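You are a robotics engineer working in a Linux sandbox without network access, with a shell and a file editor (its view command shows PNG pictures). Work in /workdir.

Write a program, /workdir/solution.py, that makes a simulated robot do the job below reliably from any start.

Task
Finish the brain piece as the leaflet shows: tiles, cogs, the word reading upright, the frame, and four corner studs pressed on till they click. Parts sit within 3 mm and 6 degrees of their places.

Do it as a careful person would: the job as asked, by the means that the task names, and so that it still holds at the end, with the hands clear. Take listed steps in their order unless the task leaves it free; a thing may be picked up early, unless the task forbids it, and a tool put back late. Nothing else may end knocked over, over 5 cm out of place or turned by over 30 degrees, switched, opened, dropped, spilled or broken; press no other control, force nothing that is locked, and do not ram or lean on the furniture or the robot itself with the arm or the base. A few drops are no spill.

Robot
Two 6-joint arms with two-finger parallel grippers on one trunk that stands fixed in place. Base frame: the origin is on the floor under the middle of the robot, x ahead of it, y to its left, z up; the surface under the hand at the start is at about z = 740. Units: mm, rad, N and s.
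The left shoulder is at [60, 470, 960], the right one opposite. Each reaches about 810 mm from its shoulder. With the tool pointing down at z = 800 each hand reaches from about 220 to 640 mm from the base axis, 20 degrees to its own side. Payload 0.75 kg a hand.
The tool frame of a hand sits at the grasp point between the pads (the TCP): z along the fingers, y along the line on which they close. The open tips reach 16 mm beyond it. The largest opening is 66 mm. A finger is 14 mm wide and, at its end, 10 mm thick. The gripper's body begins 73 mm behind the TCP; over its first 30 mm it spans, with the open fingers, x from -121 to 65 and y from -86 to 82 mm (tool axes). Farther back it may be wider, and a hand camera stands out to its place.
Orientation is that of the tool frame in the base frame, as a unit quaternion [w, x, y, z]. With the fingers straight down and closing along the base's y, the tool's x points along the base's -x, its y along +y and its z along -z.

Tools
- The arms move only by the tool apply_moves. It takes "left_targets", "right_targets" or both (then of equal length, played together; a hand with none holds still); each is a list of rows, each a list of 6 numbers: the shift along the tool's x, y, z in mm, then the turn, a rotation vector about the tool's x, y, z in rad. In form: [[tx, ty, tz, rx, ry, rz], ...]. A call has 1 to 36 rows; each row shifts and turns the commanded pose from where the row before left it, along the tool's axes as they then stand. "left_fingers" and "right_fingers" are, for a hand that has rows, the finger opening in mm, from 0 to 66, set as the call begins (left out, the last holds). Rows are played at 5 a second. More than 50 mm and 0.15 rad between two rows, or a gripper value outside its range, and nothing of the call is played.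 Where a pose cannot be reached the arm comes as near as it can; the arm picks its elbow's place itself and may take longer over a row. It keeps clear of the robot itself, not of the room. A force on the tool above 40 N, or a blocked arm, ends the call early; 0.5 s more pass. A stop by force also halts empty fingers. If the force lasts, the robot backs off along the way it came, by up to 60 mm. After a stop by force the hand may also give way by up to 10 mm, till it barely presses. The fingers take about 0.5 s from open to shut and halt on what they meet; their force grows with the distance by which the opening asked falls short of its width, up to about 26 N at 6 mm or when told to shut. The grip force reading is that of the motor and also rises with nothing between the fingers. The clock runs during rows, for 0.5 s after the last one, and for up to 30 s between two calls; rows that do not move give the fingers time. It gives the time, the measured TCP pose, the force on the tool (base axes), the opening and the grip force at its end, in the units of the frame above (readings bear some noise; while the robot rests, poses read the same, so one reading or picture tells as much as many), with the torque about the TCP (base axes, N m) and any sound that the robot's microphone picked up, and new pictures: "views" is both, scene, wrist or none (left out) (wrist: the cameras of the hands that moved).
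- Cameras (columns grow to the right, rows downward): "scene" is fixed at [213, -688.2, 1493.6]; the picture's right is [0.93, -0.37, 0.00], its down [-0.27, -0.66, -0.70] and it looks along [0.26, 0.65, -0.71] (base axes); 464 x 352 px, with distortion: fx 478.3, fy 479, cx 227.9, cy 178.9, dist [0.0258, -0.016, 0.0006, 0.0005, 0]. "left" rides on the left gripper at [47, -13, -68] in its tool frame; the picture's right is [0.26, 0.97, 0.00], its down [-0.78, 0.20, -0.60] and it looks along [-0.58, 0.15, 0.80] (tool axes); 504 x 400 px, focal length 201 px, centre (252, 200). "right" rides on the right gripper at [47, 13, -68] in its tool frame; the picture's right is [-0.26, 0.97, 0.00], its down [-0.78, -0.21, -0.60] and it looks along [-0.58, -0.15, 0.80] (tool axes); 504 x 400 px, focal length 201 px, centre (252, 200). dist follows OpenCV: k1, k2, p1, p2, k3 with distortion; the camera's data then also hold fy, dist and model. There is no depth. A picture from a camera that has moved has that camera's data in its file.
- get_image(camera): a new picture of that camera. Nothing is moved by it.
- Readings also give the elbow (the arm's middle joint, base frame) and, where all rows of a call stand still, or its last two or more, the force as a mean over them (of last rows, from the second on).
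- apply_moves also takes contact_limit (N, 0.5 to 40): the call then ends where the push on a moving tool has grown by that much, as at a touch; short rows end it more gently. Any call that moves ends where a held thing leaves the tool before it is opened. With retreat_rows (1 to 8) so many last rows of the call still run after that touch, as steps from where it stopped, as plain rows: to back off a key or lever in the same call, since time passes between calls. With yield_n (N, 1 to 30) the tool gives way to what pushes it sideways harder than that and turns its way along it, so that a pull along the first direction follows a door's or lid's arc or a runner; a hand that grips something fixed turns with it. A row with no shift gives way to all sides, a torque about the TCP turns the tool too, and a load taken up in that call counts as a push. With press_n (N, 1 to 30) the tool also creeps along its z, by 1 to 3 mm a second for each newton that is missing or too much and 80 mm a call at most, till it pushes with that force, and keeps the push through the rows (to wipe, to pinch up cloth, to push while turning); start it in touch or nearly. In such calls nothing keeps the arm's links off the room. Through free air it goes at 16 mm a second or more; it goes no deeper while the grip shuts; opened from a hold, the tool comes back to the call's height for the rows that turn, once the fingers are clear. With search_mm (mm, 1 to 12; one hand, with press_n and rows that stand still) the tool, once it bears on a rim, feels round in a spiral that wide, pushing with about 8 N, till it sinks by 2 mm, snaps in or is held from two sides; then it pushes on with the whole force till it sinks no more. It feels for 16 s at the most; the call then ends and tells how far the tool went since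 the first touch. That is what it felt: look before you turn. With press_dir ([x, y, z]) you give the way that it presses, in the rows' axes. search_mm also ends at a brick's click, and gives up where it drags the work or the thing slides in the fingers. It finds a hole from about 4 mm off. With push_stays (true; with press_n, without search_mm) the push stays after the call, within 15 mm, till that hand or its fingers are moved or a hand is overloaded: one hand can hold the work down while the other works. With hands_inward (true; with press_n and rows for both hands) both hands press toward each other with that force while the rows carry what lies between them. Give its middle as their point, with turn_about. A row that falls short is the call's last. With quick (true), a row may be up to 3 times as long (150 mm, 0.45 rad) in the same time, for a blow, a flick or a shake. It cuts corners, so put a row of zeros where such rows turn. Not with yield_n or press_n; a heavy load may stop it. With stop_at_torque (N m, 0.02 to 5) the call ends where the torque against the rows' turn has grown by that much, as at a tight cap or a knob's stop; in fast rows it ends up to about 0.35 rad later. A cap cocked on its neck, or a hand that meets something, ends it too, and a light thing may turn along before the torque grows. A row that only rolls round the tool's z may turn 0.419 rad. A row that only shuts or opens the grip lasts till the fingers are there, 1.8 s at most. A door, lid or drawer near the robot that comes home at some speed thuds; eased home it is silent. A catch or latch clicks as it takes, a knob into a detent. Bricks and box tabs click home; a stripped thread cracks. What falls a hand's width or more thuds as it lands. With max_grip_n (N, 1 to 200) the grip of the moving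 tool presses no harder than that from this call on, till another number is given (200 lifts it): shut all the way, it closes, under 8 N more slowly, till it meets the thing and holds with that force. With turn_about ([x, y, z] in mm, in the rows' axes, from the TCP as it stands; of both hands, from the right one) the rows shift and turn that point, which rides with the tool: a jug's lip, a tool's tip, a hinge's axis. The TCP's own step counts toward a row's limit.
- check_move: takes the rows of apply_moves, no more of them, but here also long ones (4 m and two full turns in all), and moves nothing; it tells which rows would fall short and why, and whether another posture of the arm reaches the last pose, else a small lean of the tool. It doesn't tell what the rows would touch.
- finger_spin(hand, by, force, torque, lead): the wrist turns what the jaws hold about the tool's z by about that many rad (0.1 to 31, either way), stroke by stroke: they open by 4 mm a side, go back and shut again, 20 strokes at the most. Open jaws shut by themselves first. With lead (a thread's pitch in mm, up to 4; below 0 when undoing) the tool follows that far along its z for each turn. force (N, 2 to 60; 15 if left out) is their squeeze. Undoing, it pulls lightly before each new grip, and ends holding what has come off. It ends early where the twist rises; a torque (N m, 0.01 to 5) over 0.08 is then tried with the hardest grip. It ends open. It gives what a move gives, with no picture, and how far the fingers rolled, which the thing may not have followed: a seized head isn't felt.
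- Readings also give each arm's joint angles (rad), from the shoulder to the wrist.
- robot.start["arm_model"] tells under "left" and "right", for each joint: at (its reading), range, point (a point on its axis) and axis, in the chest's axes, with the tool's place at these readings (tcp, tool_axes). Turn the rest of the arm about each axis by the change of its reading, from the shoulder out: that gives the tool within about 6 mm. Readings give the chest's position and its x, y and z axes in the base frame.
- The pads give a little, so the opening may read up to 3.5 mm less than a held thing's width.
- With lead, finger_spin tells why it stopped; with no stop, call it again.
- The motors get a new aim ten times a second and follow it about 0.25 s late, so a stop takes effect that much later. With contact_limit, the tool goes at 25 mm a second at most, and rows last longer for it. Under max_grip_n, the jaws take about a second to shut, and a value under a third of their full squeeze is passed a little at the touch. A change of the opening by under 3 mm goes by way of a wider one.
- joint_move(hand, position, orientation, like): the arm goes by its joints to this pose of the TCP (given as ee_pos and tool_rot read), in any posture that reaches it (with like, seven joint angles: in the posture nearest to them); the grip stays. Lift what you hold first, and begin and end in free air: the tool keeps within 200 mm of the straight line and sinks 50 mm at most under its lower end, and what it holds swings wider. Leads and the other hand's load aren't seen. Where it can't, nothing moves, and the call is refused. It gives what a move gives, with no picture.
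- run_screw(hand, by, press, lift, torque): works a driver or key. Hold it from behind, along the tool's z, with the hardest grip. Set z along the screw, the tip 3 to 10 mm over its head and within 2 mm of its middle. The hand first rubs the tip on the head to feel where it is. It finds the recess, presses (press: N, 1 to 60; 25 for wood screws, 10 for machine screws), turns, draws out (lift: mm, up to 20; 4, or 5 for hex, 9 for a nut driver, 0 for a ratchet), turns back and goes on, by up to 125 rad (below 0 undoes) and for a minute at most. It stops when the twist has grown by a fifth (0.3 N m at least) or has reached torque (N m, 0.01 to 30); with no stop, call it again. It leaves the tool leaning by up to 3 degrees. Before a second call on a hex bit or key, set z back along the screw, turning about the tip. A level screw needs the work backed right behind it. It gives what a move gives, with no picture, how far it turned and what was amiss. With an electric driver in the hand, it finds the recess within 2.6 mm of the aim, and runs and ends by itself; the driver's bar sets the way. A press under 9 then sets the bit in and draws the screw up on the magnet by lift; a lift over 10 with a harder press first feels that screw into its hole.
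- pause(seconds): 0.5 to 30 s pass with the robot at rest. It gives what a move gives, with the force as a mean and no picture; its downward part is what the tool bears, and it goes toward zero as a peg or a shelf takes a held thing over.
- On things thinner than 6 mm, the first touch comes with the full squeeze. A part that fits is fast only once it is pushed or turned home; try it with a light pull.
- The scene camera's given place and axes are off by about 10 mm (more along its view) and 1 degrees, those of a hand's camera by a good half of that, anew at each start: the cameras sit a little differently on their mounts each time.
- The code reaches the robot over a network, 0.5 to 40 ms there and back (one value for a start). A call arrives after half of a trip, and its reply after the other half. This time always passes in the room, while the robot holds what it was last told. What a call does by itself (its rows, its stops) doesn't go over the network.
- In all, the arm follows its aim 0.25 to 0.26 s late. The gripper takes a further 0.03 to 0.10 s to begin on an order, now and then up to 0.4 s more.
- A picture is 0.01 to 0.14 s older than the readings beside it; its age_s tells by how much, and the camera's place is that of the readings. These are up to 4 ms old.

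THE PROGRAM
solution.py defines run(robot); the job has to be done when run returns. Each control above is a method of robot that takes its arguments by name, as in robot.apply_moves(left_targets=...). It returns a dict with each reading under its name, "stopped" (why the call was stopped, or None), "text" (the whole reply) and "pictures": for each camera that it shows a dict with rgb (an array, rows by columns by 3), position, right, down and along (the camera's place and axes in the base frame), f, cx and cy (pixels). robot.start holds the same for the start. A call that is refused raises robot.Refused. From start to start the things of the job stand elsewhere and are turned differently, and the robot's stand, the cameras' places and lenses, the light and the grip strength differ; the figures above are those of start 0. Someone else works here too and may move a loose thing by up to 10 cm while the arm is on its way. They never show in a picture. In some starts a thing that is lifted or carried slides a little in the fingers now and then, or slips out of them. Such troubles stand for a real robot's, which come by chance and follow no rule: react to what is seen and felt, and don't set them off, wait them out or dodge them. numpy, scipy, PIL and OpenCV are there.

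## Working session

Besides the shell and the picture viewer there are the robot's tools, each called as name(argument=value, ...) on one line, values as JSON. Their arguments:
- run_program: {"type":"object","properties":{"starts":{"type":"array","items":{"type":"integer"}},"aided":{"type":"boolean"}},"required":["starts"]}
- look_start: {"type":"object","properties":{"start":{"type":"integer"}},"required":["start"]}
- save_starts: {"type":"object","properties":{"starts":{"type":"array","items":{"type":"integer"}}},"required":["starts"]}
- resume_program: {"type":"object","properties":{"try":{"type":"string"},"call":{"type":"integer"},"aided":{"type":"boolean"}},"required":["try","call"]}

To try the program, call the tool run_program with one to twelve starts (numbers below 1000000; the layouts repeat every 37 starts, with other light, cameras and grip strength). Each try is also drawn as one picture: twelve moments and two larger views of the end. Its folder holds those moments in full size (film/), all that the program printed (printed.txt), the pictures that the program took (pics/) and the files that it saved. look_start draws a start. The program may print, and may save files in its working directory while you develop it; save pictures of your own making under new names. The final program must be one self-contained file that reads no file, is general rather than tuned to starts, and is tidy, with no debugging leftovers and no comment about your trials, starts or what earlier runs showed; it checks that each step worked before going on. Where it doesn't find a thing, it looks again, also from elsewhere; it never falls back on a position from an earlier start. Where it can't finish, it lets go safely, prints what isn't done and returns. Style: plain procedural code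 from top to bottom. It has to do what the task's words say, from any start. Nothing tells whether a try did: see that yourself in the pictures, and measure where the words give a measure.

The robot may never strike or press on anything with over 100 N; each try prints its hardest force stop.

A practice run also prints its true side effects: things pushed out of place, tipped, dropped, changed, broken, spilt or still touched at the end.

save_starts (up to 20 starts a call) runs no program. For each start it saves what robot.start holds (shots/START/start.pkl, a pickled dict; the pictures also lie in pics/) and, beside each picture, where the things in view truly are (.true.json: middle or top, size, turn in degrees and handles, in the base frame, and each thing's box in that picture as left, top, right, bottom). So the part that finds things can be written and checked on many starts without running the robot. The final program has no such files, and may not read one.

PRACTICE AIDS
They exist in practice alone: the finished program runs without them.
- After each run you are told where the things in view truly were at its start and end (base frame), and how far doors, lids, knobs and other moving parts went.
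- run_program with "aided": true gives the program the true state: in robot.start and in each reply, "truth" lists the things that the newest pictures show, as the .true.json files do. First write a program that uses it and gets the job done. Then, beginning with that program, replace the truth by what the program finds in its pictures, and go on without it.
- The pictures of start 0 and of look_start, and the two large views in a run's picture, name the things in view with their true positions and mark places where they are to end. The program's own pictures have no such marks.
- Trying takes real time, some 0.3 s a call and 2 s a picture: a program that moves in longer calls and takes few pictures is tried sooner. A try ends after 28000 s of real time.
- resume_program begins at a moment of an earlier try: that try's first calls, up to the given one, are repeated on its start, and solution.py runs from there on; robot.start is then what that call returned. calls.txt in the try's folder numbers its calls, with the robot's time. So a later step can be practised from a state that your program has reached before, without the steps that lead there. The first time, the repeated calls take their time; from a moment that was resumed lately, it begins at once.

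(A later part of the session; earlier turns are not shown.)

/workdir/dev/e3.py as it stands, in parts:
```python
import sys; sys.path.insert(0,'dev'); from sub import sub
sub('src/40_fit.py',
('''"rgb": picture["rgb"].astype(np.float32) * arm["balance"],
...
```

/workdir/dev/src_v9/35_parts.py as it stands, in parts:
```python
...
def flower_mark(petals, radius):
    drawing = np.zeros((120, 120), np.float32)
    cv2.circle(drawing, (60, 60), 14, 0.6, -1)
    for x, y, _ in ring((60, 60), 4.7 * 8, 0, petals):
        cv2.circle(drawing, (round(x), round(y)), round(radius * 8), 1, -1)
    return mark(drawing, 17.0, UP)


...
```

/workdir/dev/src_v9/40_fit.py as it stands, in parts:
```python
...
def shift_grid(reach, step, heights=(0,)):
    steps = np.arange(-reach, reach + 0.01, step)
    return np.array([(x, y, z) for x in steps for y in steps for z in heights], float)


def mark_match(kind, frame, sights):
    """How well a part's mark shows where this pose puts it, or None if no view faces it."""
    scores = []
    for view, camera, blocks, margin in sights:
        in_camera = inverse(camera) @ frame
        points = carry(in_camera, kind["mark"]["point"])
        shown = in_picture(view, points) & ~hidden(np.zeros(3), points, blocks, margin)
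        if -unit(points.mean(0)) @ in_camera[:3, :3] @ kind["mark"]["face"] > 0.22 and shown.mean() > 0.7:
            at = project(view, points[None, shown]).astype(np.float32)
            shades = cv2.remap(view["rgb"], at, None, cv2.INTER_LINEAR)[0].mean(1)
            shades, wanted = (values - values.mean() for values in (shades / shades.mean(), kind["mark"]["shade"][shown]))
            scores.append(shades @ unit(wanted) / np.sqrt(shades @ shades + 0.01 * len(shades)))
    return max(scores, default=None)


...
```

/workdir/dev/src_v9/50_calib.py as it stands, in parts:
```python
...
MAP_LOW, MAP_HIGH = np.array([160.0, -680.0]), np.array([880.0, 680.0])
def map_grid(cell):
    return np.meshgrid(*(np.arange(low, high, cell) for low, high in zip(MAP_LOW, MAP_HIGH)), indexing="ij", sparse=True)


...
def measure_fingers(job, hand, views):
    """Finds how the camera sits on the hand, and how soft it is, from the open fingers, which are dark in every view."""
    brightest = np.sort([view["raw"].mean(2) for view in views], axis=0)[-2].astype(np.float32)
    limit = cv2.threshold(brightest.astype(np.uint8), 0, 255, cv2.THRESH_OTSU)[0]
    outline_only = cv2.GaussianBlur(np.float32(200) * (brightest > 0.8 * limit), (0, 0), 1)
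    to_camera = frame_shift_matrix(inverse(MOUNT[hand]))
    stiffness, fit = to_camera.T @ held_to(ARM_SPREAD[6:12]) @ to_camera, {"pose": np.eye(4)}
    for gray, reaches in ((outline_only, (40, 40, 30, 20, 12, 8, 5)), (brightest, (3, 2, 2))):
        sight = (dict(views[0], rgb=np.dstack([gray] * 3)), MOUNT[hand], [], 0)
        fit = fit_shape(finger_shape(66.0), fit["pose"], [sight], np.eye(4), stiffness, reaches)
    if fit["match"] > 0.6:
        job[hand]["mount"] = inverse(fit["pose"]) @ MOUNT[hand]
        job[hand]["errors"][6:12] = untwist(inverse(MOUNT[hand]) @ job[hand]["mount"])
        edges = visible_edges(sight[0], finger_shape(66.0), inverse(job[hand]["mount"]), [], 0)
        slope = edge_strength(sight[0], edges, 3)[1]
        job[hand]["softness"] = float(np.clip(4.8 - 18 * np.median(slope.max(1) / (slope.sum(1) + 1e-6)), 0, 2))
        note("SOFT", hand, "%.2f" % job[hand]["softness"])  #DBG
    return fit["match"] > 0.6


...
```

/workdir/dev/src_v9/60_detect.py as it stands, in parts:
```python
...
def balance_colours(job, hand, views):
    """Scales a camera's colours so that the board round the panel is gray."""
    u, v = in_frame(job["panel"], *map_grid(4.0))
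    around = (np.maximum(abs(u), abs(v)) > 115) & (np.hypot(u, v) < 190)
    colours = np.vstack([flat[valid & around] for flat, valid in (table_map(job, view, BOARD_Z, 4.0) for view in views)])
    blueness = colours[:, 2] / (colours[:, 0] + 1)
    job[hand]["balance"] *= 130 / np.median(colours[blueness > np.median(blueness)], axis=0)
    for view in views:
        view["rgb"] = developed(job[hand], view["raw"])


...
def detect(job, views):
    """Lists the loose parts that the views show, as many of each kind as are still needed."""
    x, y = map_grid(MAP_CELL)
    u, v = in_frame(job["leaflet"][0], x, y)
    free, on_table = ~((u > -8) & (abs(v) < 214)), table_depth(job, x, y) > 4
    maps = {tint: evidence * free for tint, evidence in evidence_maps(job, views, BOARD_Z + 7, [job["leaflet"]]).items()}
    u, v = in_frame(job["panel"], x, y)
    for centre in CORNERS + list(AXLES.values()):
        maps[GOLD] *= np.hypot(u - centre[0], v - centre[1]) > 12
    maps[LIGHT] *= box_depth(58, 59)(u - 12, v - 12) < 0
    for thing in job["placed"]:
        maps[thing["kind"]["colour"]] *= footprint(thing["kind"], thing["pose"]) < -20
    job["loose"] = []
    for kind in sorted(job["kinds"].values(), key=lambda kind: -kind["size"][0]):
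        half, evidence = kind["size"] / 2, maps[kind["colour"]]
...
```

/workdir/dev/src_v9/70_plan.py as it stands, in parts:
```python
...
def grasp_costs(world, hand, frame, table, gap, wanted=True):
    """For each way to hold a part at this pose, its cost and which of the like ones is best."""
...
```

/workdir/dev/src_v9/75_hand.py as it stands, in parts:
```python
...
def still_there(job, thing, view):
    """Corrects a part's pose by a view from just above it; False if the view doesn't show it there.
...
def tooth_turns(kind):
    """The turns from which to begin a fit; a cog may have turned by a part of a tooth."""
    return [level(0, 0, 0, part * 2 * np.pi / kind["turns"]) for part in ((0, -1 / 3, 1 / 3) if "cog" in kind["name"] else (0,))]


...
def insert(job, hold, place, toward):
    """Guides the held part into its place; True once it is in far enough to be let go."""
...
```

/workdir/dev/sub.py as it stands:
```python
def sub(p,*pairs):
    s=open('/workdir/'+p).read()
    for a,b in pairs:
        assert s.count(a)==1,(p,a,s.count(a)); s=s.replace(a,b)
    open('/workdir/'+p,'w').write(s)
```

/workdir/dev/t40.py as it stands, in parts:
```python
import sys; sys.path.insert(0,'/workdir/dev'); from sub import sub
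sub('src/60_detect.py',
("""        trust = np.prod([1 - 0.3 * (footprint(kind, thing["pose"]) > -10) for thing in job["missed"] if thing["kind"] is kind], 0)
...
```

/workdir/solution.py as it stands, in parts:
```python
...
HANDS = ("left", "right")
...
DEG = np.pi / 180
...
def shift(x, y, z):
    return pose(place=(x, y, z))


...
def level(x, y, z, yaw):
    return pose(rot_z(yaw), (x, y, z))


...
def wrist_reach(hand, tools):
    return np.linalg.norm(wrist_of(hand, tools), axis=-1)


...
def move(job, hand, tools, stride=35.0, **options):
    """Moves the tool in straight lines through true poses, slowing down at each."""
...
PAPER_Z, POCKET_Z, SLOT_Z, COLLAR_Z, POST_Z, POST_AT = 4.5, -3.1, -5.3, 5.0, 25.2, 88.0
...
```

```bash
cd /workdir; sed -n 1,311p src/70_plan.py
```

```text
# ---------------------------------------------------------------- planning

PLANNED_REACH = 596.0
LOWEST_JOINTS, HIGHEST_JOINTS = (-180, -180, -180, -75, 15, -165), (180, 68.3, 65, 75, 118, 165)
LEANS = np.arange(-30, 51, 5) * DEG
# Changes of lean that take a small part past its balance, and where the hands meet to roll a bar over.
TIPPING_TURNS = np.array([-70, -60, 60, 70]) * DEG
MEETING = np.array([390.0, 0.0, 840.0])
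# Cuts through a finger: z, x from and to, and y from and to beyond the tip.
FINGER_CUTS = [(16.5, -2, 9, 0, 4), (10, -4, 10.5, 0, 7), (2, -6.5, 11.5, 1, 10), (-8, -10, 13.5, 2, 13),
               (-21, -14, 16, 3, 18), (-35, -19, 20, 4, 45), (-55, -26, 24, 6, 55)]
BODY_POINTS = ([(x, y, -73) for x in (-35, 35) for y in (-86, -43, 0, 43, 86)]
               + [(x, y, z) for y in (-28, 0, 28) for x, z in ((68, -73), (47, -64), (-80, -73), (-121, -73), (-121, -135))]
               + [(x, y, -200) for x in (-45, 45) for y in (-45, 45)])
TIP = np.array([3.5, 0, 16.2])
# How far ahead the robot keeps the TCP and the gripper's body, to be clear of its own trunk.
LEAST_AHEAD, BODY_AHEAD = 228.0, 178.0


def obstacles(job, skip=None):
    """All that the hand keeps off. Cogs on their axles get a wider berth, since a touch would turn them."""
    loose = [(thing["pose"], thing["kind"]) for thing in job["loose"] if thing is not skip]
    berths = [(thing["pose"], shape([], [thing["kind"]["corners"] * [1.15, 1.15, 1]]))
              for thing in job["placed"] if "cog" in thing["kind"]["name"]]
    return [job["board"], job["leaflet"]] + built(job) + loose + berths


def varied(job, costs):
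    """Costs with some chance in them once a step has gone wrong, so that the next try differs."""
    return costs + min(job["setbacks"], 4) * 0.6 * job["chance"].random(costs.shape)


def height_maps(job, skip=None):
    """The height of everything on a millimetre grid: with a slight margin, with a wide one, and its lows."""
    x, y = map_grid(1.0)
    top = np.full((x.size, y.size), TABLE_Z, np.float32)
    for frame, model in obstacles(job, skip):
        corners = carry(frame, model["corners"])[:, :2] - MAP_LOW
        rows, columns = (slice(max(int(low), 0), max(int(high) + 2, 0)) for low, high in zip(corners.min(0), corners.max(0)))
        for planes in model["solids"]:
            nx, ny, nz, offset = moved_solid(frame, planes).T[..., None, None]
            nz = np.where(abs(nz) < 1e-6, 1e-6, nz)
            z = -(nx * x[rows] + ny * y[:, columns] + offset) / nz
            upper, lower = np.where(nz > 0, z, np.inf).min(0), np.where(nz < 0, z, -np.inf).max(0)
            top[rows, columns] = np.maximum(top[rows, columns], np.where(upper > lower, upper, 0))
    near, wide = (cv2.getStructuringElement(cv2.MORPH_ELLIPSE, (size, size)) for size in (5, 17))
    return {"near": cv2.dilate(top, near), "wide": cv2.dilate(top, wide),
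            "low": cv2.erode(np.where(table_depth(job, x, y) > 0, top, np.float32(0)), wide)}


def look_up(heights, points):
    cells = np.clip(np.round(points[..., :2] - MAP_LOW).astype(int), 0, np.array(heights.shape) - 1)
    return heights[cells[..., 0], cells[..., 1]]


def hand_points(widths, gap):
    """Points on the hand, for each width of a grip that opens by the gap on each side."""
    fingers = np.array([(x, side * y, z, side) for z, x0, x1, y0, y1 in FINGER_CUTS for side in (-1, 1)
                        for x in (x0, (x0 + x1) / 2, x1) for y in (y0, (y0 + y1 + gap) / 2, y1 + gap)])
    points = np.vstack([fingers, np.c_[BODY_POINTS, np.zeros(len(BODY_POINTS))]])
    return points[:, :3] + np.multiply.outer(np.asarray(widths) / 2, np.outer(points[:, 3], [0, 1, 0]))


def carry_all(frames, points):
    return points @ frames[..., :3, :3].swapaxes(-1, -2) + frames[..., None, :3, 3]


def within_limits(hand, tools, reach):
    """Which tool poses the arm can take."""
    joints, body = backward(hand, tools) / DEG, carry_all(tools, np.array(BODY_POINTS))
    clear = (body[..., 0] + 0.2 * np.maximum(body[..., 2] - 860, 0)).min(-1) > BODY_AHEAD
    return ((wrist_reach(hand, tools) < reach) & clear & (tools[..., 0, 3] > LEAST_AHEAD)
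            & np.all((joints > LOWEST_JOINTS) & (joints < HIGHEST_JOINTS), axis=-1))


def tool_costs(world, hand, tools, widths, gap):
    """How awkward each tool pose is; endless where the arm can't take it or the hand would touch something."""
    costs = np.full(tools.shape[:-2], np.inf)
    able = within_limits(hand, tools, PLANNED_REACH)
    tools = tools[able]
    points = carry_all(tools, hand_points(np.broadcast_to(widths, able.shape)[able], gap))
    touching, crowded = (points[..., 2] - look_up(world[name], points) < 0.3 for name in ("near", "wide"))
    joints = backward(hand, tools)
    cost = (((1 + tools[:, 2, 2]) * 12) + (tools[:, 2, 1] / 0.12) ** 2 + (joints[:, 5] / 2.5) ** 2 + (joints[:, 3] / 0.9) ** 2
            + (np.maximum(wrist_reach(hand, tools) - 560, 0) / 22) ** 2 + (np.maximum(joints[:, 1] / DEG - 62, 0) / 3) ** 2
            + (np.maximum(joints[:, 4] / DEG - 102, 0) / 5) ** 2 + 0.25 * crowded.sum(1))
    costs[able] = np.where(touching.any(1), np.inf, cost)
    return costs


def resting_frame(thing):
    """The frame at a part's middle, within the part, whose axes are its own and whose z points up the most."""
    rot = max(Rotation.create_group("O").as_matrix(), key=lambda rot: (thing["pose"][:3, :3] @ rot)[2, 2] + 1e-3 * rot.trace())
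    return pose(np.round(rot), UP * thing["kind"]["size"][2] / 2)


def grasp_table(kind, rest, rough=False):
    """The ways to hold a part that rests like this: tool poses in the part's frame, like ones along the first axis.

    Rough ways meet the part askew; they only serve to fetch it from where no square grip reaches.
    Leaning fingers reach past the middle of a stud, which would else squirt out.
    """
    upright, on_end, is_round = rest[2, 2] > 0.5, abs(rest[2, 2]) > 0.5, kind["round"]
    extent, rows = abs(rest[:3, :3]).T @ kind["size"], []
    turns = kind["turns"] if upright else 1
    count = turns * int(np.ceil(ROUND / turns)) if is_round and on_end else 4
    offsets = {200: np.arange(-20, 66, 16 if rough else 8), 60: (-14, 0, 14)}.get(kind["size"][0], (0,))
    skews = np.array([0] if count > 4 or not rough else [-30, -15, 0, 15, 30]) * DEG
    rolls = np.array([-18, -9, 0, 9, 18] if rough else [0]) * DEG
    for heading in np.arange(count // turns) * 2 * np.pi / count:
        ahead, closing = rot_z(heading).T[:2]
        width = kind["size"][0] if count > 4 else abs(closing) @ extent
        if width > 61 or (is_round and abs(rest[2, :3] @ closing) > 0.5):
            continue
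        for lean, offset, higher, skew, roll in product(LEANS, offsets if width < 50 else (0,), (0, 3), skews, rolls):
            if upright:
                beyond = 7.5 * np.sin(lean) * abs(np.sin(lean)) * (kind["name"] == "stud")
                contact = UP * (kind["grip"] + 5.5 * abs(np.sin(lean)) + higher - extent[2] / 2) + beyond * ahead
            else:
                contact = UP * (higher / 2 - 1) - rest[2, :3] * 2.5 * is_round
            rot = rot_z(heading + skew) @ rot_x(roll) @ tool_rot(0, lean)
            wide = width / np.cos(skew) + 24 * abs(np.tan(skew)) + 10 * abs(np.sin(roll))
            cost = (0.6 * higher + 3 * (width > 50) + (skew / 0.2) ** 2
                    + (((offset - 44) / 30) ** 2 if extent[0] > 100 else abs(offset) / 10))
            if wide < 62 and (BODY_POINTS @ rot[2]).min() - TIP @ rot[2] + contact[2] > extent[2] / 2 + 4:
                rows.append((rest @ pose(rot, contact - offset * ahead - rot @ TIP), wide, cost, lean, heading))
    table = dict(zip(("tools", "width", "cost", "lean", "heading"), map(np.array, zip(*rows))))
    return dict(table, tools=np.array([level(0, 0, 0, turn * 2 * np.pi / turns) @ table["tools"] for turn in range(turns)]))


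def grasp_costs(world, hand, frame, table, gap, wanted=True):
    """For each way to hold a part at this pose, its cost and which of the like ones is best."""
    costs = np.full(table["tools"].shape[:2], np.inf)
    wanted = np.broadcast_to(wanted, costs.shape[1])
    if wanted.any():
        costs[:, wanted] = tool_costs(world, hand, frame @ table["tools"][:, wanted], table["width"][wanted], gap)
    return costs.min(0), costs.argmin(0)


def free_spots(world, kind):
    """Level poses on bare, flat ground with room for a part and the fingers round it."""
    half = kind["size"][:2] / 2 + [4, 12] if kind["size"][0] > 100 else np.full(2, kind["size"][0] / 2 + 14)
    patch = np.array([(u, v, 0) for u, v in product(*(np.linspace(-reach, reach, int(reach / 6) + 2) for reach in half))])
    places = np.array(list(product(np.arange(230, 620, 12.0), np.arange(-408, 409, 24.0), [0])))
    found = []
    for yaw in np.arange(0, 360, 30) * DEG:
        spots = np.tile(level(0, 0, 0, yaw), (len(places), 1, 1))
        spots[:, :3, 3] = places
        spots[:, 2, 3] = look_up(world["near"], carry_all(spots, patch)).max(1)
        lows = look_up(world["low"], carry_all(spots, patch * [*np.maximum(1 - 16 / half, 0), 0])).min(1)
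        found.append(spots[(spots[:, 2, 3] < BOARD_Z + 0.5) & (spots[:, 2, 3] - lows < 0.5)])
    return np.vstack(found)


def plan_entry(hand, table, choice, like, put, final):
    return {"hand": hand, "grasp": table["tools"][like, choice], "width": table["width"][choice], "put": put,
            "final": final}


def plan_transfer(job, world, thing, goal, table, picks):
    """Straight to the goal if one hand can do that, else to a spot from which one can; None if there is no way."""
    kind = thing["kind"]
    ends = {hand: grasp_costs(world, hand, shift(0, 0, 1.5) @ goal, table, 2.5) for hand in HANDS}
    places = {hand: ends[hand][0] + table["cost"] for hand in HANDS}
    hand = min(HANDS, key=lambda hand: (picks[hand][0] + places[hand]).min())
    choice = np.argmin(picks[hand][0] + places[hand])
    if np.isfinite(picks[hand][0][choice] + places[hand][choice]) and not thing.get("askew"):
        put = goal @ table["tools"][ends[hand][1][choice], choice]
        return plan_entry(hand, table, choice, picks[hand][1][choice], put, True)
    if not any(np.isfinite(picks[hand][0]).any() for hand in HANDS):
        return None
    spots = free_spots(world, kind)
    spots = spots[np.arctan2(spots[:, 1, 0], spots[:, 0, 0]) % (2 * np.pi) < 2 * np.pi / kind["turns"] - 0.01]
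    giver, taker = (min(HANDS, key=lambda hand: costs[hand].min()) for costs in ({h: picks[h][0] for h in HANDS}, places))
    far = np.maximum(*(np.linalg.norm(spots[:, :2, 3] - shoulder(hand)[:2], axis=1) for hand in (giver, taker)))
    near = np.linalg.norm(spots[:, :2, 3] - thing["pose"][:2, 3], axis=1)
    best, found = (np.inf, None), 0
    for spot in spots[np.argsort(np.maximum(far, 480) + 0.1 * near)][:500]:
        onward = min((grasp_costs(world, hand, spot, table, 5, np.isfinite(places[hand]))[0] + places[hand]).min() for hand in HANDS)
        for hand in HANDS if np.isfinite(onward) else ():
            puts, likes = grasp_costs(world, hand, spot, table, 5, np.isfinite(picks[hand][0]))
            costs = onward + puts + picks[hand][0] + table["cost"]
            choice = np.argmin(costs)
            found += np.isfinite(costs[choice])
            if costs[choice] < best[0]:
                put = spot @ table["tools"][likes[choice], choice]
                best = costs[choice], plan_entry(hand, table, choice, picks[hand][1][choice], put, False)
        if found > 25:
            break
    return best[1]


def tipped_by(rest, heading, turn):
    """The pose of a part that was taken from this heading, once the hand has leant on by such a turn."""
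    return pose(rot_y(-turn) @ rot_z(-heading)) @ inverse(rest)


def tipping_costs(kind, rest, table, turn):
    """For each way to hold a part, how awkward it is to tip it by this turn; endless unless that helps to right it."""
    ups = np.array([tipped_by(rest, heading, turn)[2, :3] for heading in table["heading"]])
    righted = ups[:, 2] > 0.7 if rest[2, 2] > -0.5 else abs(ups[:, 2]) < 0.6
    helps = (righted & (abs(ups) @ kind["size"] < 45)) | (turn == 0)
    lean = table["lean"] + turn
    costs = table["cost"] + 12 * (1 - np.cos(lean)) + 3 * (abs(turn) < 65 * DEG)
    return np.where(helps & (lean > LEANS[0] - 0.01) & (lean < LEANS[-1] + 0.01), costs, np.inf)


def righting_costs(kind, rest, table, hand):
    """For each way to hold a part, how awkward it is to right it so. A bar's top must face the hand that takes it over."""
    if "bar" in kind["name"]:
        return np.where(table["tools"][0, :, 2, 1] * SIDE[hand] < 0.5, table["cost"], np.inf)
    return np.min([tipping_costs(kind, rest, table, turn) for turn in TIPPING_TURNS], axis=0)


def onward_cost(world, kind, frame):
    """How awkward it will be to go on righting a part that is let go in this pose."""
    rest = resting_frame({"kind": kind, "pose": frame})
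    if rest[2, 2] > 0.5:
        return 0.0
    settled = level(*(frame @ rest)[:2, 3], 0, yaw_of(frame @ rest)) @ inverse(rest)
    settled = raised(settled, carry(frame, kind["corners"])[:, 2].min() - carry(settled, kind["corners"])[:, 2].min())
    table = grasp_table(kind, rest)
    costs = {hand: righting_costs(kind, rest, table, hand) for hand in HANDS}
    return min((grasp_costs(world, hand, settled, table, 5, np.isfinite(costs[hand]))[0] + costs[hand]).min() for hand in HANDS)


def plan_set_down(job, world, thing, rest, table, picks, turns):
    """Brings a part to a handy spot, tipping it toward upright by one of the given turns on the way."""
    kind, options = thing["kind"], []
    spots = free_spots(world, kind)
    for hand, turn in product(HANDS, turns):
        away = np.linalg.norm(spots[:, :2, 3] - shoulder(hand)[:2], axis=1)
        awkward = ((away - 420) / 70) ** 2 + np.linalg.norm(spots[:, :2, 3] - thing["pose"][:2, 3], axis=1) / 200
        costs = picks[hand][0] + tipping_costs(kind, rest, table, turn)
        for choice in [choice for choice in np.argsort(costs)[:6] if np.isfinite(costs[choice])]:
            tipped, width = tipped_by(rest, table["heading"][choice], turn), table["width"][choice]
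            tool, lowest = tipped @ table["tools"][0, choice], carry(tipped, kind["corners"])[:, 2].min()
            fall = max(lowest + 0.4 - carry(tool, hand_points(width, 5))[:, 2].min(), 0)
            tools = spots @ raised(tool, fall - lowest)
            order = np.argsort(awkward + 1e3 * ~within_limits(hand, tools, PLANNED_REACH))[:400]
            totals = costs[choice] + 2 * fall + awkward[order] + tool_costs(world, hand, tools[order], width, 5)
            options += [(total, hand, choice, tool) for total, tool in zip(varied(job, totals), tools[order]) if total < np.inf]
    best, tried = (np.inf, None), []
    for total, hand, choice, tool in sorted(options, key=lambda option: option[0]):
        frame = tool @ inverse(table["tools"][0, choice])
        if total >= best[0] or len(tried) >= 60:
            break
        if not any((abs(frame - other)[:3] < [0.3, 0.3, 0.3, 30]).all() for other in tried):
            tried.append(frame)
            total += min(onward_cost(world, kind, frame), 50)
            if total < best[0]:
                best = total, plan_entry(hand, table, choice, picks[hand][1][choice], tool, False)
    return best[1]


def plan_hand_over(job, world, thing, rest, table, picks):
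    """Rolls a bar a quarter turn toward upright: one hand offers it aslant, the other takes it from its own side."""
    best, spine = (np.inf,), np.array([TIP, -100 * UP])
    for (giver, taker), turn in product((HANDS, HANDS[::-1]), (-np.pi / 2, np.pi / 2)):
        rolled = pose(np.round(rot_x(turn)) @ rest[:3, :3], rest[:3, 3])
        if rolled[2, 2] < rest[2, 2]:
            continue
        ups, slants = np.array([rest[:3, 2], rolled[:3, 2]]), unit(UP + np.outer([SIDE[giver], SIDE[taker]], [0, 1, 0]))
        rot = np.vstack([slants, np.cross(*slants)]).T @ np.vstack([ups, np.cross(*ups)])
        meeting, other = pose(rot, MEETING - rot @ rest[:3, 3]), grasp_table(thing["kind"], rolled)
        offers = picks[giver][0] + table["cost"] + grasp_costs(world, giver, meeting, table, 21)[0]
        takes, likes = grasp_costs(world, taker, meeting, other, 21)
        apart = (carry_all(table["tools"][0], spine)[:, None, :, 0]
                 - carry_all(other["tools"][likes, np.arange(len(likes))], spine)[..., 0])
        pairs = np.where((apart.min(-1) > 75) | (apart.max(-1) < -75), offers[:, None] + takes, np.inf)
        choice = np.argmin((pairs + other["cost"]).min(1))
        if (pairs[choice] + other["cost"]).min() < best[0]:
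            offer = plan_entry(giver, table, choice, 0, meeting @ table["tools"][0, choice], False)
            best = ((pairs[choice] + other["cost"]).min(), offer, rolled, other,
                    {taker: (pairs[choice], likes), giver: (pairs[choice] + np.inf, likes)})
    onward = len(best) > 1 and plan_set_down(job, world, thing, *best[2:], [0.0])
    return dict(best[1], onward=onward) if onward else None


def easiest_approach(job, world, place, table, rolls):
    """The place, rolled a little about its long axis where that brings it within easier reach."""
    places = [place @ pose(rot_x(roll), (0, 0, 12 * abs(roll))) for roll in rolls]
    costs = [min((grasp_costs(world, hand, shift(0, 0, 1.5) @ job["panel"] @ other, table, 2.5)[0] + table["cost"]).min()
                 for hand in HANDS) + (roll / 0.08) ** 2 for other, roll in zip(places, rolls)]
    return places[np.argmin(costs)]


def plan_move(job, thing, place):
    """The next pick and put that brings a part toward its place on the panel (without one: to a handy spot), or None."""
    world, rest = height_maps(job, thing), resting_frame(thing)
    for gap, rough in ((5, False), (2.5, False), (4, True)):
        table = grasp_table(thing["kind"], rest, rough)
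        table["cost"] = varied(job, table["cost"])
        picks = {hand: grasp_costs(world, hand, thing["pose"], table, gap) for hand in HANDS}
        if rough or place is None:
            plan = None
        elif rest[2, 2] > 0.5:
            if "bar" in thing["kind"]["name"] and gap == 5:
                place = easiest_approach(job, world, place, table, np.array([0, -3, 3, -5, 5]) * DEG)
            plan = plan_transfer(job, world, thing, job["panel"] @ place, table, picks)
        elif "bar" in thing["kind"]["name"]:
            plan = plan_hand_over(job, world, thing, rest, table, picks)
        else:
            plan = plan_set_down(job, world, thing, rest, table, picks, TIPPING_TURNS)
        if not plan and gap < 5:
            plan = plan_set_down(job, world, thing, rest, table, picks, [0.0])
        if plan:
            return dict(plan, gap=gap, rough=rough, place=place)
    return None
```

```bash
cd /workdir; sed -n 50,58p src/75_hand.py; sed -n 112,142p src/75_hand.py; sed -n 212,230p src/75_hand.py; sed -n 76,93p src/35_parts.py; sed -n 54,58p src/65_recognise.py;  sed -n 98,104p src/65_recognise.py
```

```text
    world, length = height_maps(job, thing), kind["size"][0]
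    marks = middle + np.outer(np.array([-0.5, -0.44, -0.36, 0, 0.36, 0.44, 0.5]) * length, thing["pose"][:3, 0])
    for hand, far in product(HANDS, (75, 120)):
        rots = [tool_rot(azimuth(hand, middle) + turn * DEG, lean * DEG)
                for turn in range(-75, 76, 15) for lean in range(-10, 46, 5)]
        tools = np.array([[pose(rot, middle - rot @ (22, aside, far + 0.45 * length)) for rot in rots] for aside in (-45, 45)])
        local = (marks - tools[..., None, :3, 3]) @ tools[..., :3, :3]
        unseen = hidden(MOUNT[hand][:3, 3], local.reshape(-1, 3), finger_solids(66.0), 3).reshape(local.shape[:-1])
        unseen |= ~in_picture(job[hand]["lens"], carry(inverse(MOUNT[hand]), local), 15)
    return tool_now(job, hold["hand"]) @ hold["pose"]


def tooth_turns(kind):
    """The turns from which to begin a fit; a cog may have turned by a part of a tooth."""
    return [level(0, 0, 0, part * 2 * np.pi / kind["turns"]) for part in ((0, -1 / 3, 1 / 3) if "cog" in kind["name"] else (0,))]


def measure_held(job, hold, view):
    """Fits the pose of the held part in the tool frame, where it may have slid; False if it isn't seen there."""
    kind, before = hold["kind"], hold["pose"]
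    _, camera, blocks, margin = sight_of(job, view, built(job), 0.7)
    sights = [(view, inverse(view_tool(job, view)) @ camera, blocks, margin)]
    to_tool = frame_shift_matrix(shift(*-TIP) @ before)
    stiffness = to_tool.T @ held_to([1.0, 0.4, 0.6, 0.6 * DEG, 1.0 * DEG, 0.6 * DEG]) @ to_tool
    if kind["round"]:
        stiffness[5, :] /= 6
        stiffness[:, 5] /= 6
    fits = [fit_shape(kind, before @ turn, sights, before @ turn, stiffness, (6, 4, 3, 2, 2)) for turn in tooth_turns(kind)]
    fit = max(fits, key=lambda fit: fit["match"] + 0.03 * (fit is fits[0]))
    if len(fits) > 1: note("  teeth", np.array([fit["match"] for fit in fits]))  #DBG
    swings = np.arange(-4, 5) * min(2.5 / kind["size"][0], 4 * DEG)
    frames = [pose(rot_y(swing), TIP) @ shift(*-TIP) @ before for swing in swings]
    shifts = np.array(list(product(np.arange(-8, 8.1), [0], np.arange(-6, 8.1))))
    if fit["match"] < max(hold.get("match", 0) - 0.15, 0.45):
        slid = locate(kind, frames, shifts, sights, stiffness * 0.3)
        note("  slid? %.2f -> %.2f" % (fit["match"], slid["match"]))  #DBG
        fit = slid if worth(kind, slid, sights) > worth(kind, fit, sights) + 0.12 else fit
    fit = by_print(kind, fit, (shift(*step) @ frame for step in shifts for frame in frames[2:7:2]), sights, stiffness * 0.3)
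    note("  held %.2f n %d w %.1f l %.2f" % (fit["match"], fit["count"], view["width"], print_match(kind, fit["pose"], sights)), untwist(fit["pose"] @ inverse(before))[3:] / DEG, fit["pose"][:3, 3] - before[:3, 3])  #DBG
    snap(job, "held", view, [(view_tool(job, view) @ fit["pose"], kind)], built(job))  #DBG
    return thing


def hand_over(job, hold, plan):
    """Passes the held part to the other hand, which sets it down; returns it as it should now lie."""
    giver, onward = hold["hand"], plan["onward"]
    taker, tool = onward["hand"], hold["origin"]
    view = holding(job, giver) and travel(job, giver, plan["put"], load_of(hold), look=True)
    if not holding(job, giver):
        return fallen(job, hold)
    measure_held(job, hold, view)
    thing = {"kind": hold["kind"], "pose": held_pose(job, hold)}
    if still_there(job, thing, move(job, taker, [thing["pose"] @ onward["grasp"] @ shift(0, 0, -45)], opening=66, look=True)):
        move(job, taker, [thing["pose"] @ onward["grasp"]], stride=10)
        send(job, taker, [], opening=0)
        note("  taken w %.1f of %.1f" % (job[taker]["width"], onward["width"]), carry(inverse(tool_now(job, taker)) @ thing["pose"] @ onward["grasp"], TIP) - TIP)  #DBG
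    empty = giver if abs(job[taker]["width"] - onward["width"]) < 5 else taker
    if empty == giver:
        hold, tool = dict(hold, hand=taker, pose=inverse(tool_now(job, taker)) @ thing["pose"]), onward["put"]

def part_kinds():
    """Each kind's shape, size and tint, how many turns about z look alike, how low the fingertips
    may grip, how far it slides into its place, and its mark."""
    kinds = {
        "red tile": (block_shape((17, 17, 17), RED), (17, 17, 17), RED, 4, 9.0, PAPER_Z - POCKET_Z, flower_mark(4, 2.6)),
        "teal tile": (block_shape((17, 17, 17), TEAL), (17, 17, 17), TEAL, 4, 9.0, PAPER_Z - POCKET_Z, flower_mark(8, 1.4)),
        "small cog": (cog_shape(9, 12.6, 16.1), (32, 32, 9), LIGHT, 9, 1.8, 13.0, None),
        "large cog": (cog_shape(14, 20.6, 24.1), (48, 48, 9), GOLD, 14, 1.8, 13.0, None),
        "word": (block_shape((60, 16, 15), ANY), (60, 16, 15), LIGHT, 1, 9.0, -SLOT_Z, word_mark()),
        "teal bar": (bar_shape(TEAL, 0, 9), (200, 24, 18), TEAL, 2, 7.0, POST_Z, None),
        "red bar": (bar_shape(RED, 9, 18), (200, 24, 18), RED, 2, 7.0, 18.0, None),
        "stud": (stud_shape(), (19, 19, 15.5), GOLD, ROUND, 4.5, POST_Z - 18, hole_mark())}
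    return {name: dict(model, name=name, size=np.array(size, float), colour=colour, turns=turns, round=turns > 4,
                       grip=grip, entry=entry, mark=drawn)
            for name, (model, size, colour, turns, grip, entry, drawn) in kinds.items()}



def marked_side(kind, frame, sights):
    """Of the poses in which a block's outline looks the same, the score and pose that best fit its print, seen or not."""
    best = (-np.inf, frame)
    for rot in CUBE_TURNS:
    thing["pose"] = fit["pose"] if fit["match"] > LEAST_MATCH else thing["pose"]
    axis, most = slope_under(job, thing), min(35 * DEG, 10 / kind["size"][0] + 2 * DEG)
    if axis.any() or fit["match"] < LEAST_MATCH + 0.1:
        tilts = np.outer([0.3, 0.55, 0.7, 0.85, 1], axis * most) if axis.any() else ring((0, 0), most * 0.6, 0, 6)
        other = locate(kind, likely_poses(job, thing, ways[0], tilts), shift_grid(10, 1.5, (-3, 0, 3)), sights, stiffness, 6)
        fits.append(other)  #DBG
        if credit(job, kind, other, sights) > credit(job, kind, flat, sights) + (0.01 if axis.any() else 0.08):
```

```bash
cd /workdir; cp solution.py dev/before_wrap.py; cat > dev/wrapit.py <<'E'
import sys; sys.path.insert(0,'dev')
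from sub import sub
sub('src/35_parts.py',
 ('''RED, 4, 9.0, PAPER_Z - POCKET_Z, flower_mark(4, 2.6)),''','''RED, 4, 9.0, PAPER_Z - POCKET_Z,
                     flower_mark(4, 2.6)),'''),
 ('''TEAL, 4, 9.0, PAPER_Z - POCKET_Z, flower_mark(8, 1.4)),''','''TEAL, 4, 9.0, PAPER_Z - POCKET_Z,
                      flower_mark(8, 1.4)),'''))
sub('src/40_fit.py',
 ('''(values - values.mean() for values in (shades / shades.mean(), kind["mark"]["shade"][shown]))''',
  '''(values - values.mean()
                              for values in (shades / shades.mean(), kind["mark"]["shade"][shown]))'''))
sub('src/50_calib.py',
 ('''zip(MAP_LOW, MAP_HIGH)), indexing="ij", sparse=True)''','''zip(MAP_LOW, MAP_HIGH)),
                       indexing="ij", sparse=True)'''),
 ('''"""Finds how the camera sits on the hand, and how soft it is, from the open fingers, which are dark in every view."""''',
  '''"""Finds how the camera sits on the hand, and how soft it is, from the open fingers, dark in every view."""'''))
sub('src/60_detect.py',
 ('''np.vstack([flat[valid & around] for flat, valid in (table_map''','''np.vstack([flat[valid & around]
                         for flat, valid in (table_map'''),
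 ('''{tint: evidence * free for tint, evidence in evidence_maps''','''{tint: evidence * free
            for tint, evidence in evidence_maps'''))
sub('src/65_recognise.py',
 ('''"""Of the poses in which a block's outline looks the same, the score and pose that best fit its print, seen or not."""''',
  '''"""Of the poses in which a block's outline looks the same, the score and pose that best fit its print."""'''),
 ('''shift_grid(10, 1.5, (-3, 0, 3)), sights, stiffness, 6)''','''shift_grid(10, 1.5, (-3, 0, 3)),
                       sights, stiffness, 6)'''))
sub('src/70_plan.py',
 ('''[(x, y, z) for y in (-28, 0, 28) for x, z in ((68''','''[(x, y, z) for y in (-28, 0, 28)
                  for x, z in ((68'''),
 ('''max(int(high) + 2, 0)) for low, high in''','''max(int(high) + 2, 0))
                         for low, high in'''),
 ('''    cost = (((1 + tools[:, 2, 2]) * 12) + (tools[:, 2, 1] / 0.12) ** 2 + (joints[:, 5] / 2.5) ** 2 + (joints[:, 3] / 0.9) ** 2
            + (np.maximum(wrist_reach(hand, tools) - 560, 0) / 22) ** 2 + (np.maximum(joints[:, 1] / DEG - 62, 0) / 3) ** 2
''','''    cost = ((1 + tools[:, 2, 2]) * 12 + (tools[:, 2, 1] / 0.12) ** 2
            + (joints[:, 5] / 2.5) ** 2 + (joints[:, 3] / 0.9) ** 2
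            + (np.maximum(wrist_reach(hand, tools) - 560, 0) / 22) ** 2
            + (np.maximum(joints[:, 1] / DEG - 62, 0) / 3) ** 2
'''),
 ('''.as_matrix(), key=lambda rot: (thing''','''.as_matrix(),
              key=lambda rot: (thing'''),
 ('''@ table["tools"] for turn in range(turns)]))''','''@ table["tools"]
                                       for turn in range(turns)]))'''),
 ('''np.array([(u, v, 0) for u, v in product(*(np.linspace''','''np.array([(u, v, 0)
                      for u, v in product(*(np.linspace'''),
 ('''costs[hand].min()) for costs in ({h: picks[h][0] for h in HANDS}, places))''','''costs[hand].min())
                    for costs in ({hand: picks[hand][0] for hand in HANDS}, places))'''),
 ('''+ places[hand]).min() for hand in HANDS)''','''+ places[hand]).min()
                     for hand in HANDS)'''),
 ('''"""For each way to hold a part, how awkward it is to right it so. A bar's top must face the hand that takes it over."""''',
  '''"""For each way to hold a part, how awkward it is to right it so. A bar's top must face the other hand."""'''),
 ('''+ costs[hand]).min() for hand in HANDS)''','''+ costs[hand]).min()
               for hand in HANDS)'''),
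 ('''[(total, hand, choice, tool) for total, tool in zip''','''[(total, hand, choice, tool)
                        for total, tool in zip'''),
 ('''    costs = [min((grasp_costs(world, hand, shift(0, 0, 1.5) @ job["panel"] @ other, table, 2.5)[0] + table["cost"]).min()
                 for hand in HANDS) + (roll / 0.08) ** 2 for other, roll in zip(places, rolls)]''',
  '''    goals = [shift(0, 0, 1.5) @ job["panel"] @ other for other in places]
    costs = [min((grasp_costs(world, hand, goal, table, 2.5)[0] + table["cost"]).min() for hand in HANDS)
             + (roll / 0.08) ** 2 for goal, roll in zip(goals, rolls)]'''),
 ('''"""The next pick and put that brings a part toward its place on the panel (without one: to a handy spot), or None."""''',
  '''"""The next pick and put that brings a part toward its place (without one: to a handy spot), or None."""'''),
 ('def plan_transfer(job, world,','def plan_transfer(world,'),
 ('plan = plan_transfer(job, world,','plan = plan_transfer(world,'))
sub('src/75_hand.py',
 ('''for rot in rots] for aside in (-45, 45)])''','''for rot in rots]
                          for aside in (-45, 45)])'''),
 ('''    return [level(0, 0, 0, part * 2 * np.pi / kind["turns"]) for part in ((0, -1 / 3, 1 / 3) if "cog" in kind["name"] else (0,))]''',
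  '''    parts = (0, -1 / 3, 1 / 3) if "cog" in kind["name"] else (0,)
    return [level(0, 0, 0, part * 2 * np.pi / kind["turns"]) for part in parts]'''),
 ('''(6, 4, 3, 2, 2)) for turn in tooth_turns(kind)]''','''(6, 4, 3, 2, 2))
            for turn in tooth_turns(kind)]'''),
 ('''for frame in frames[2:7:2]), sights, stiffness * 0.3)''','''for frame in frames[2:7:2]),
                   sights, stiffness * 0.3)'''),
 ('''    if still_there(job, thing, move(job, taker, [thing["pose"] @ onward["grasp"] @ shift(0, 0, -45)], opening=66, look=True)):''',
  '''    view = move(job, taker, [thing["pose"] @ onward["grasp"] @ shift(0, 0, -45)], opening=66, look=True)
    if still_there(job, thing, view):'''))
E
python3 dev/wrapit.py && dev/build.sh final && awk 'length>120' solution.py | wc -l; grep -n "plan_transfer" solution.py; python3 - <<'E'
import ast,difflib
a,b=(ast.unparse(ast.parse(open(p).read())).split('\n') for p in ('dev/before_wrap.py','solution.py'))
for l in difflib.unified_diff(a,b,n=0,lineterm=''): print(l[:230])
E
sed -n 212,240p src/75_hand.py | grep -v DBG
```

```text
0
1511:def plan_transfer(world, thing, goal, table, picks):
1656:            plan = plan_transfer(world, thing, job["panel"] @ place, table, picks)
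--- 
+++ 
@@ -749 +749 @@
-    """Finds how the camera sits on the hand, and how soft it is, from the open fingers, which are dark in every view."""
+    """Finds how the camera sits on the hand, and how soft it is, from the open fingers, dark in every view."""
@@ -1044 +1044 @@
-    """Of the poses in which a block's outline looks the same, the score and pose that best fit its print, seen or not."""
+    """Of the poses in which a block's outline looks the same, the score and pose that best fit its print."""
@@ -1232 +1232 @@
-def plan_transfer(job, world, thing, goal, table, picks):
+def plan_transfer(world, thing, goal, table, picks):
@@ -1246 +1246 @@
-    giver, taker = (min(HANDS, key=lambda hand: costs[hand].min()) for costs in ({h: picks[h][0] for h in HANDS}, places))
+    giver, taker = (min(HANDS, key=lambda hand: costs[hand].min()) for costs in ({hand: picks[hand][0] for hand in HANDS}, places))
@@ -1278 +1278 @@
-    """For each way to hold a part, how awkward it is to right it so. A bar's top must face the hand that takes it over."""
+    """For each way to hold a part, how awkward it is to right it so. A bar's top must face the other hand."""
@@ -1346 +1346,2 @@
-    costs = [min(((grasp_costs(world, hand, shift(0, 0, 1.5) @ job['panel'] @ other, table, 2.5)[0] + table['cost']).min() for hand in HANDS)) + (roll / 0.08) ** 2 for other, roll in zip(places, rolls)]
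+    goals = [shift(0, 0, 1.5) @ job['panel'] @ other for other in places]
+    costs = [min(((grasp_costs(world, hand, goal, table, 2.5)[0] + table['cost']).min() for hand in HANDS)) + (roll / 0.08) ** 2 for goal, roll in zip(goals, rolls)]
@@ -1350 +1351 @@
-    """The next pick and put that brings a part toward its place on the panel (without one: to a handy spot), or None."""
+    """The next pick and put that brings a part toward its place (without one: to a handy spot), or None."""
@@ -1361 +1362 @@
-            plan = plan_transfer(job, world, thing, job['panel'] @ place, table, picks)
+            plan = plan_transfer(world, thing, job['panel'] @ place, table, picks)
@@ -1463 +1464,2 @@
-    return [level(0, 0, 0, part * 2 * np.pi / kind['turns']) for part in ((0, -1 / 3, 1 / 3) if 'cog' in kind['name'] else (0,))]
+    parts = (0, -1 / 3, 1 / 3) if 'cog' in kind['name'] else (0,)
+    return [level(0, 0, 0, part * 2 * np.pi / kind['turns']) for part in parts]
@@ -1554 +1556,2 @@
-    if still_there(job, thing, move(job, taker, [thing['pose'] @ onward['grasp'] @ shift(0, 0, -45)], opening=66, look=True)):
+    view = move(job, taker, [thing['pose'] @ onward['grasp'] @ shift(0, 0, -45)], opening=66, look=True)
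+    if still_there(job, thing, view):
    corners = np.vstack([carry(tool @ hold["pose"], kind["corners"]), carry(tool, hand_points(job[hand]["width"], 5))])
    lower(job, hand, np.eye(4), raised(tool, (ground_at(job, *corners[:, :2].T) - corners[:, 2]).max() - 1), 6, 1)
    thing = {"kind": kind, "pose": held_pose(job, hold), "laid": True}
    let_go(job, hand, min(job[hand]["width"] + 11, 66))
    return thing


def hand_over(job, hold, plan):
    """Passes the held part to the other hand, which sets it down; returns it as it should now lie."""
    giver, onward = hold["hand"], plan["onward"]
    taker, tool = onward["hand"], hold["origin"]
    view = holding(job, giver) and travel(job, giver, plan["put"], load_of(hold), look=True)
    if not holding(job, giver):
        return fallen(job, hold)
    measure_held(job, hold, view)
    thing = {"kind": hold["kind"], "pose": held_pose(job, hold)}
    view = move(job, taker, [thing["pose"] @ onward["grasp"] @ shift(0, 0, -45)], opening=66, look=True)
    if still_there(job, thing, view):
        move(job, taker, [thing["pose"] @ onward["grasp"]], stride=10)
        send(job, taker, [], opening=0)
    empty = giver if abs(job[taker]["width"] - onward["width"]) < 5 else taker
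    if empty == giver:
        hold, tool = dict(hold, hand=taker, pose=inverse(tool_now(job, taker)) @ thing["pose"]), onward["put"]
        hold["pose"][1, 3] -= carry(hold["pose"] @ onward["grasp"], TIP)[1]
    send(job, empty, [], opening=66)
    move(job, empty, [tool_now(job, empty) @ shift(0, 0, -60), mirrored(empty, *REST)])
    reset_aim(job, empty)
    job[empty]["parked"] = True
```

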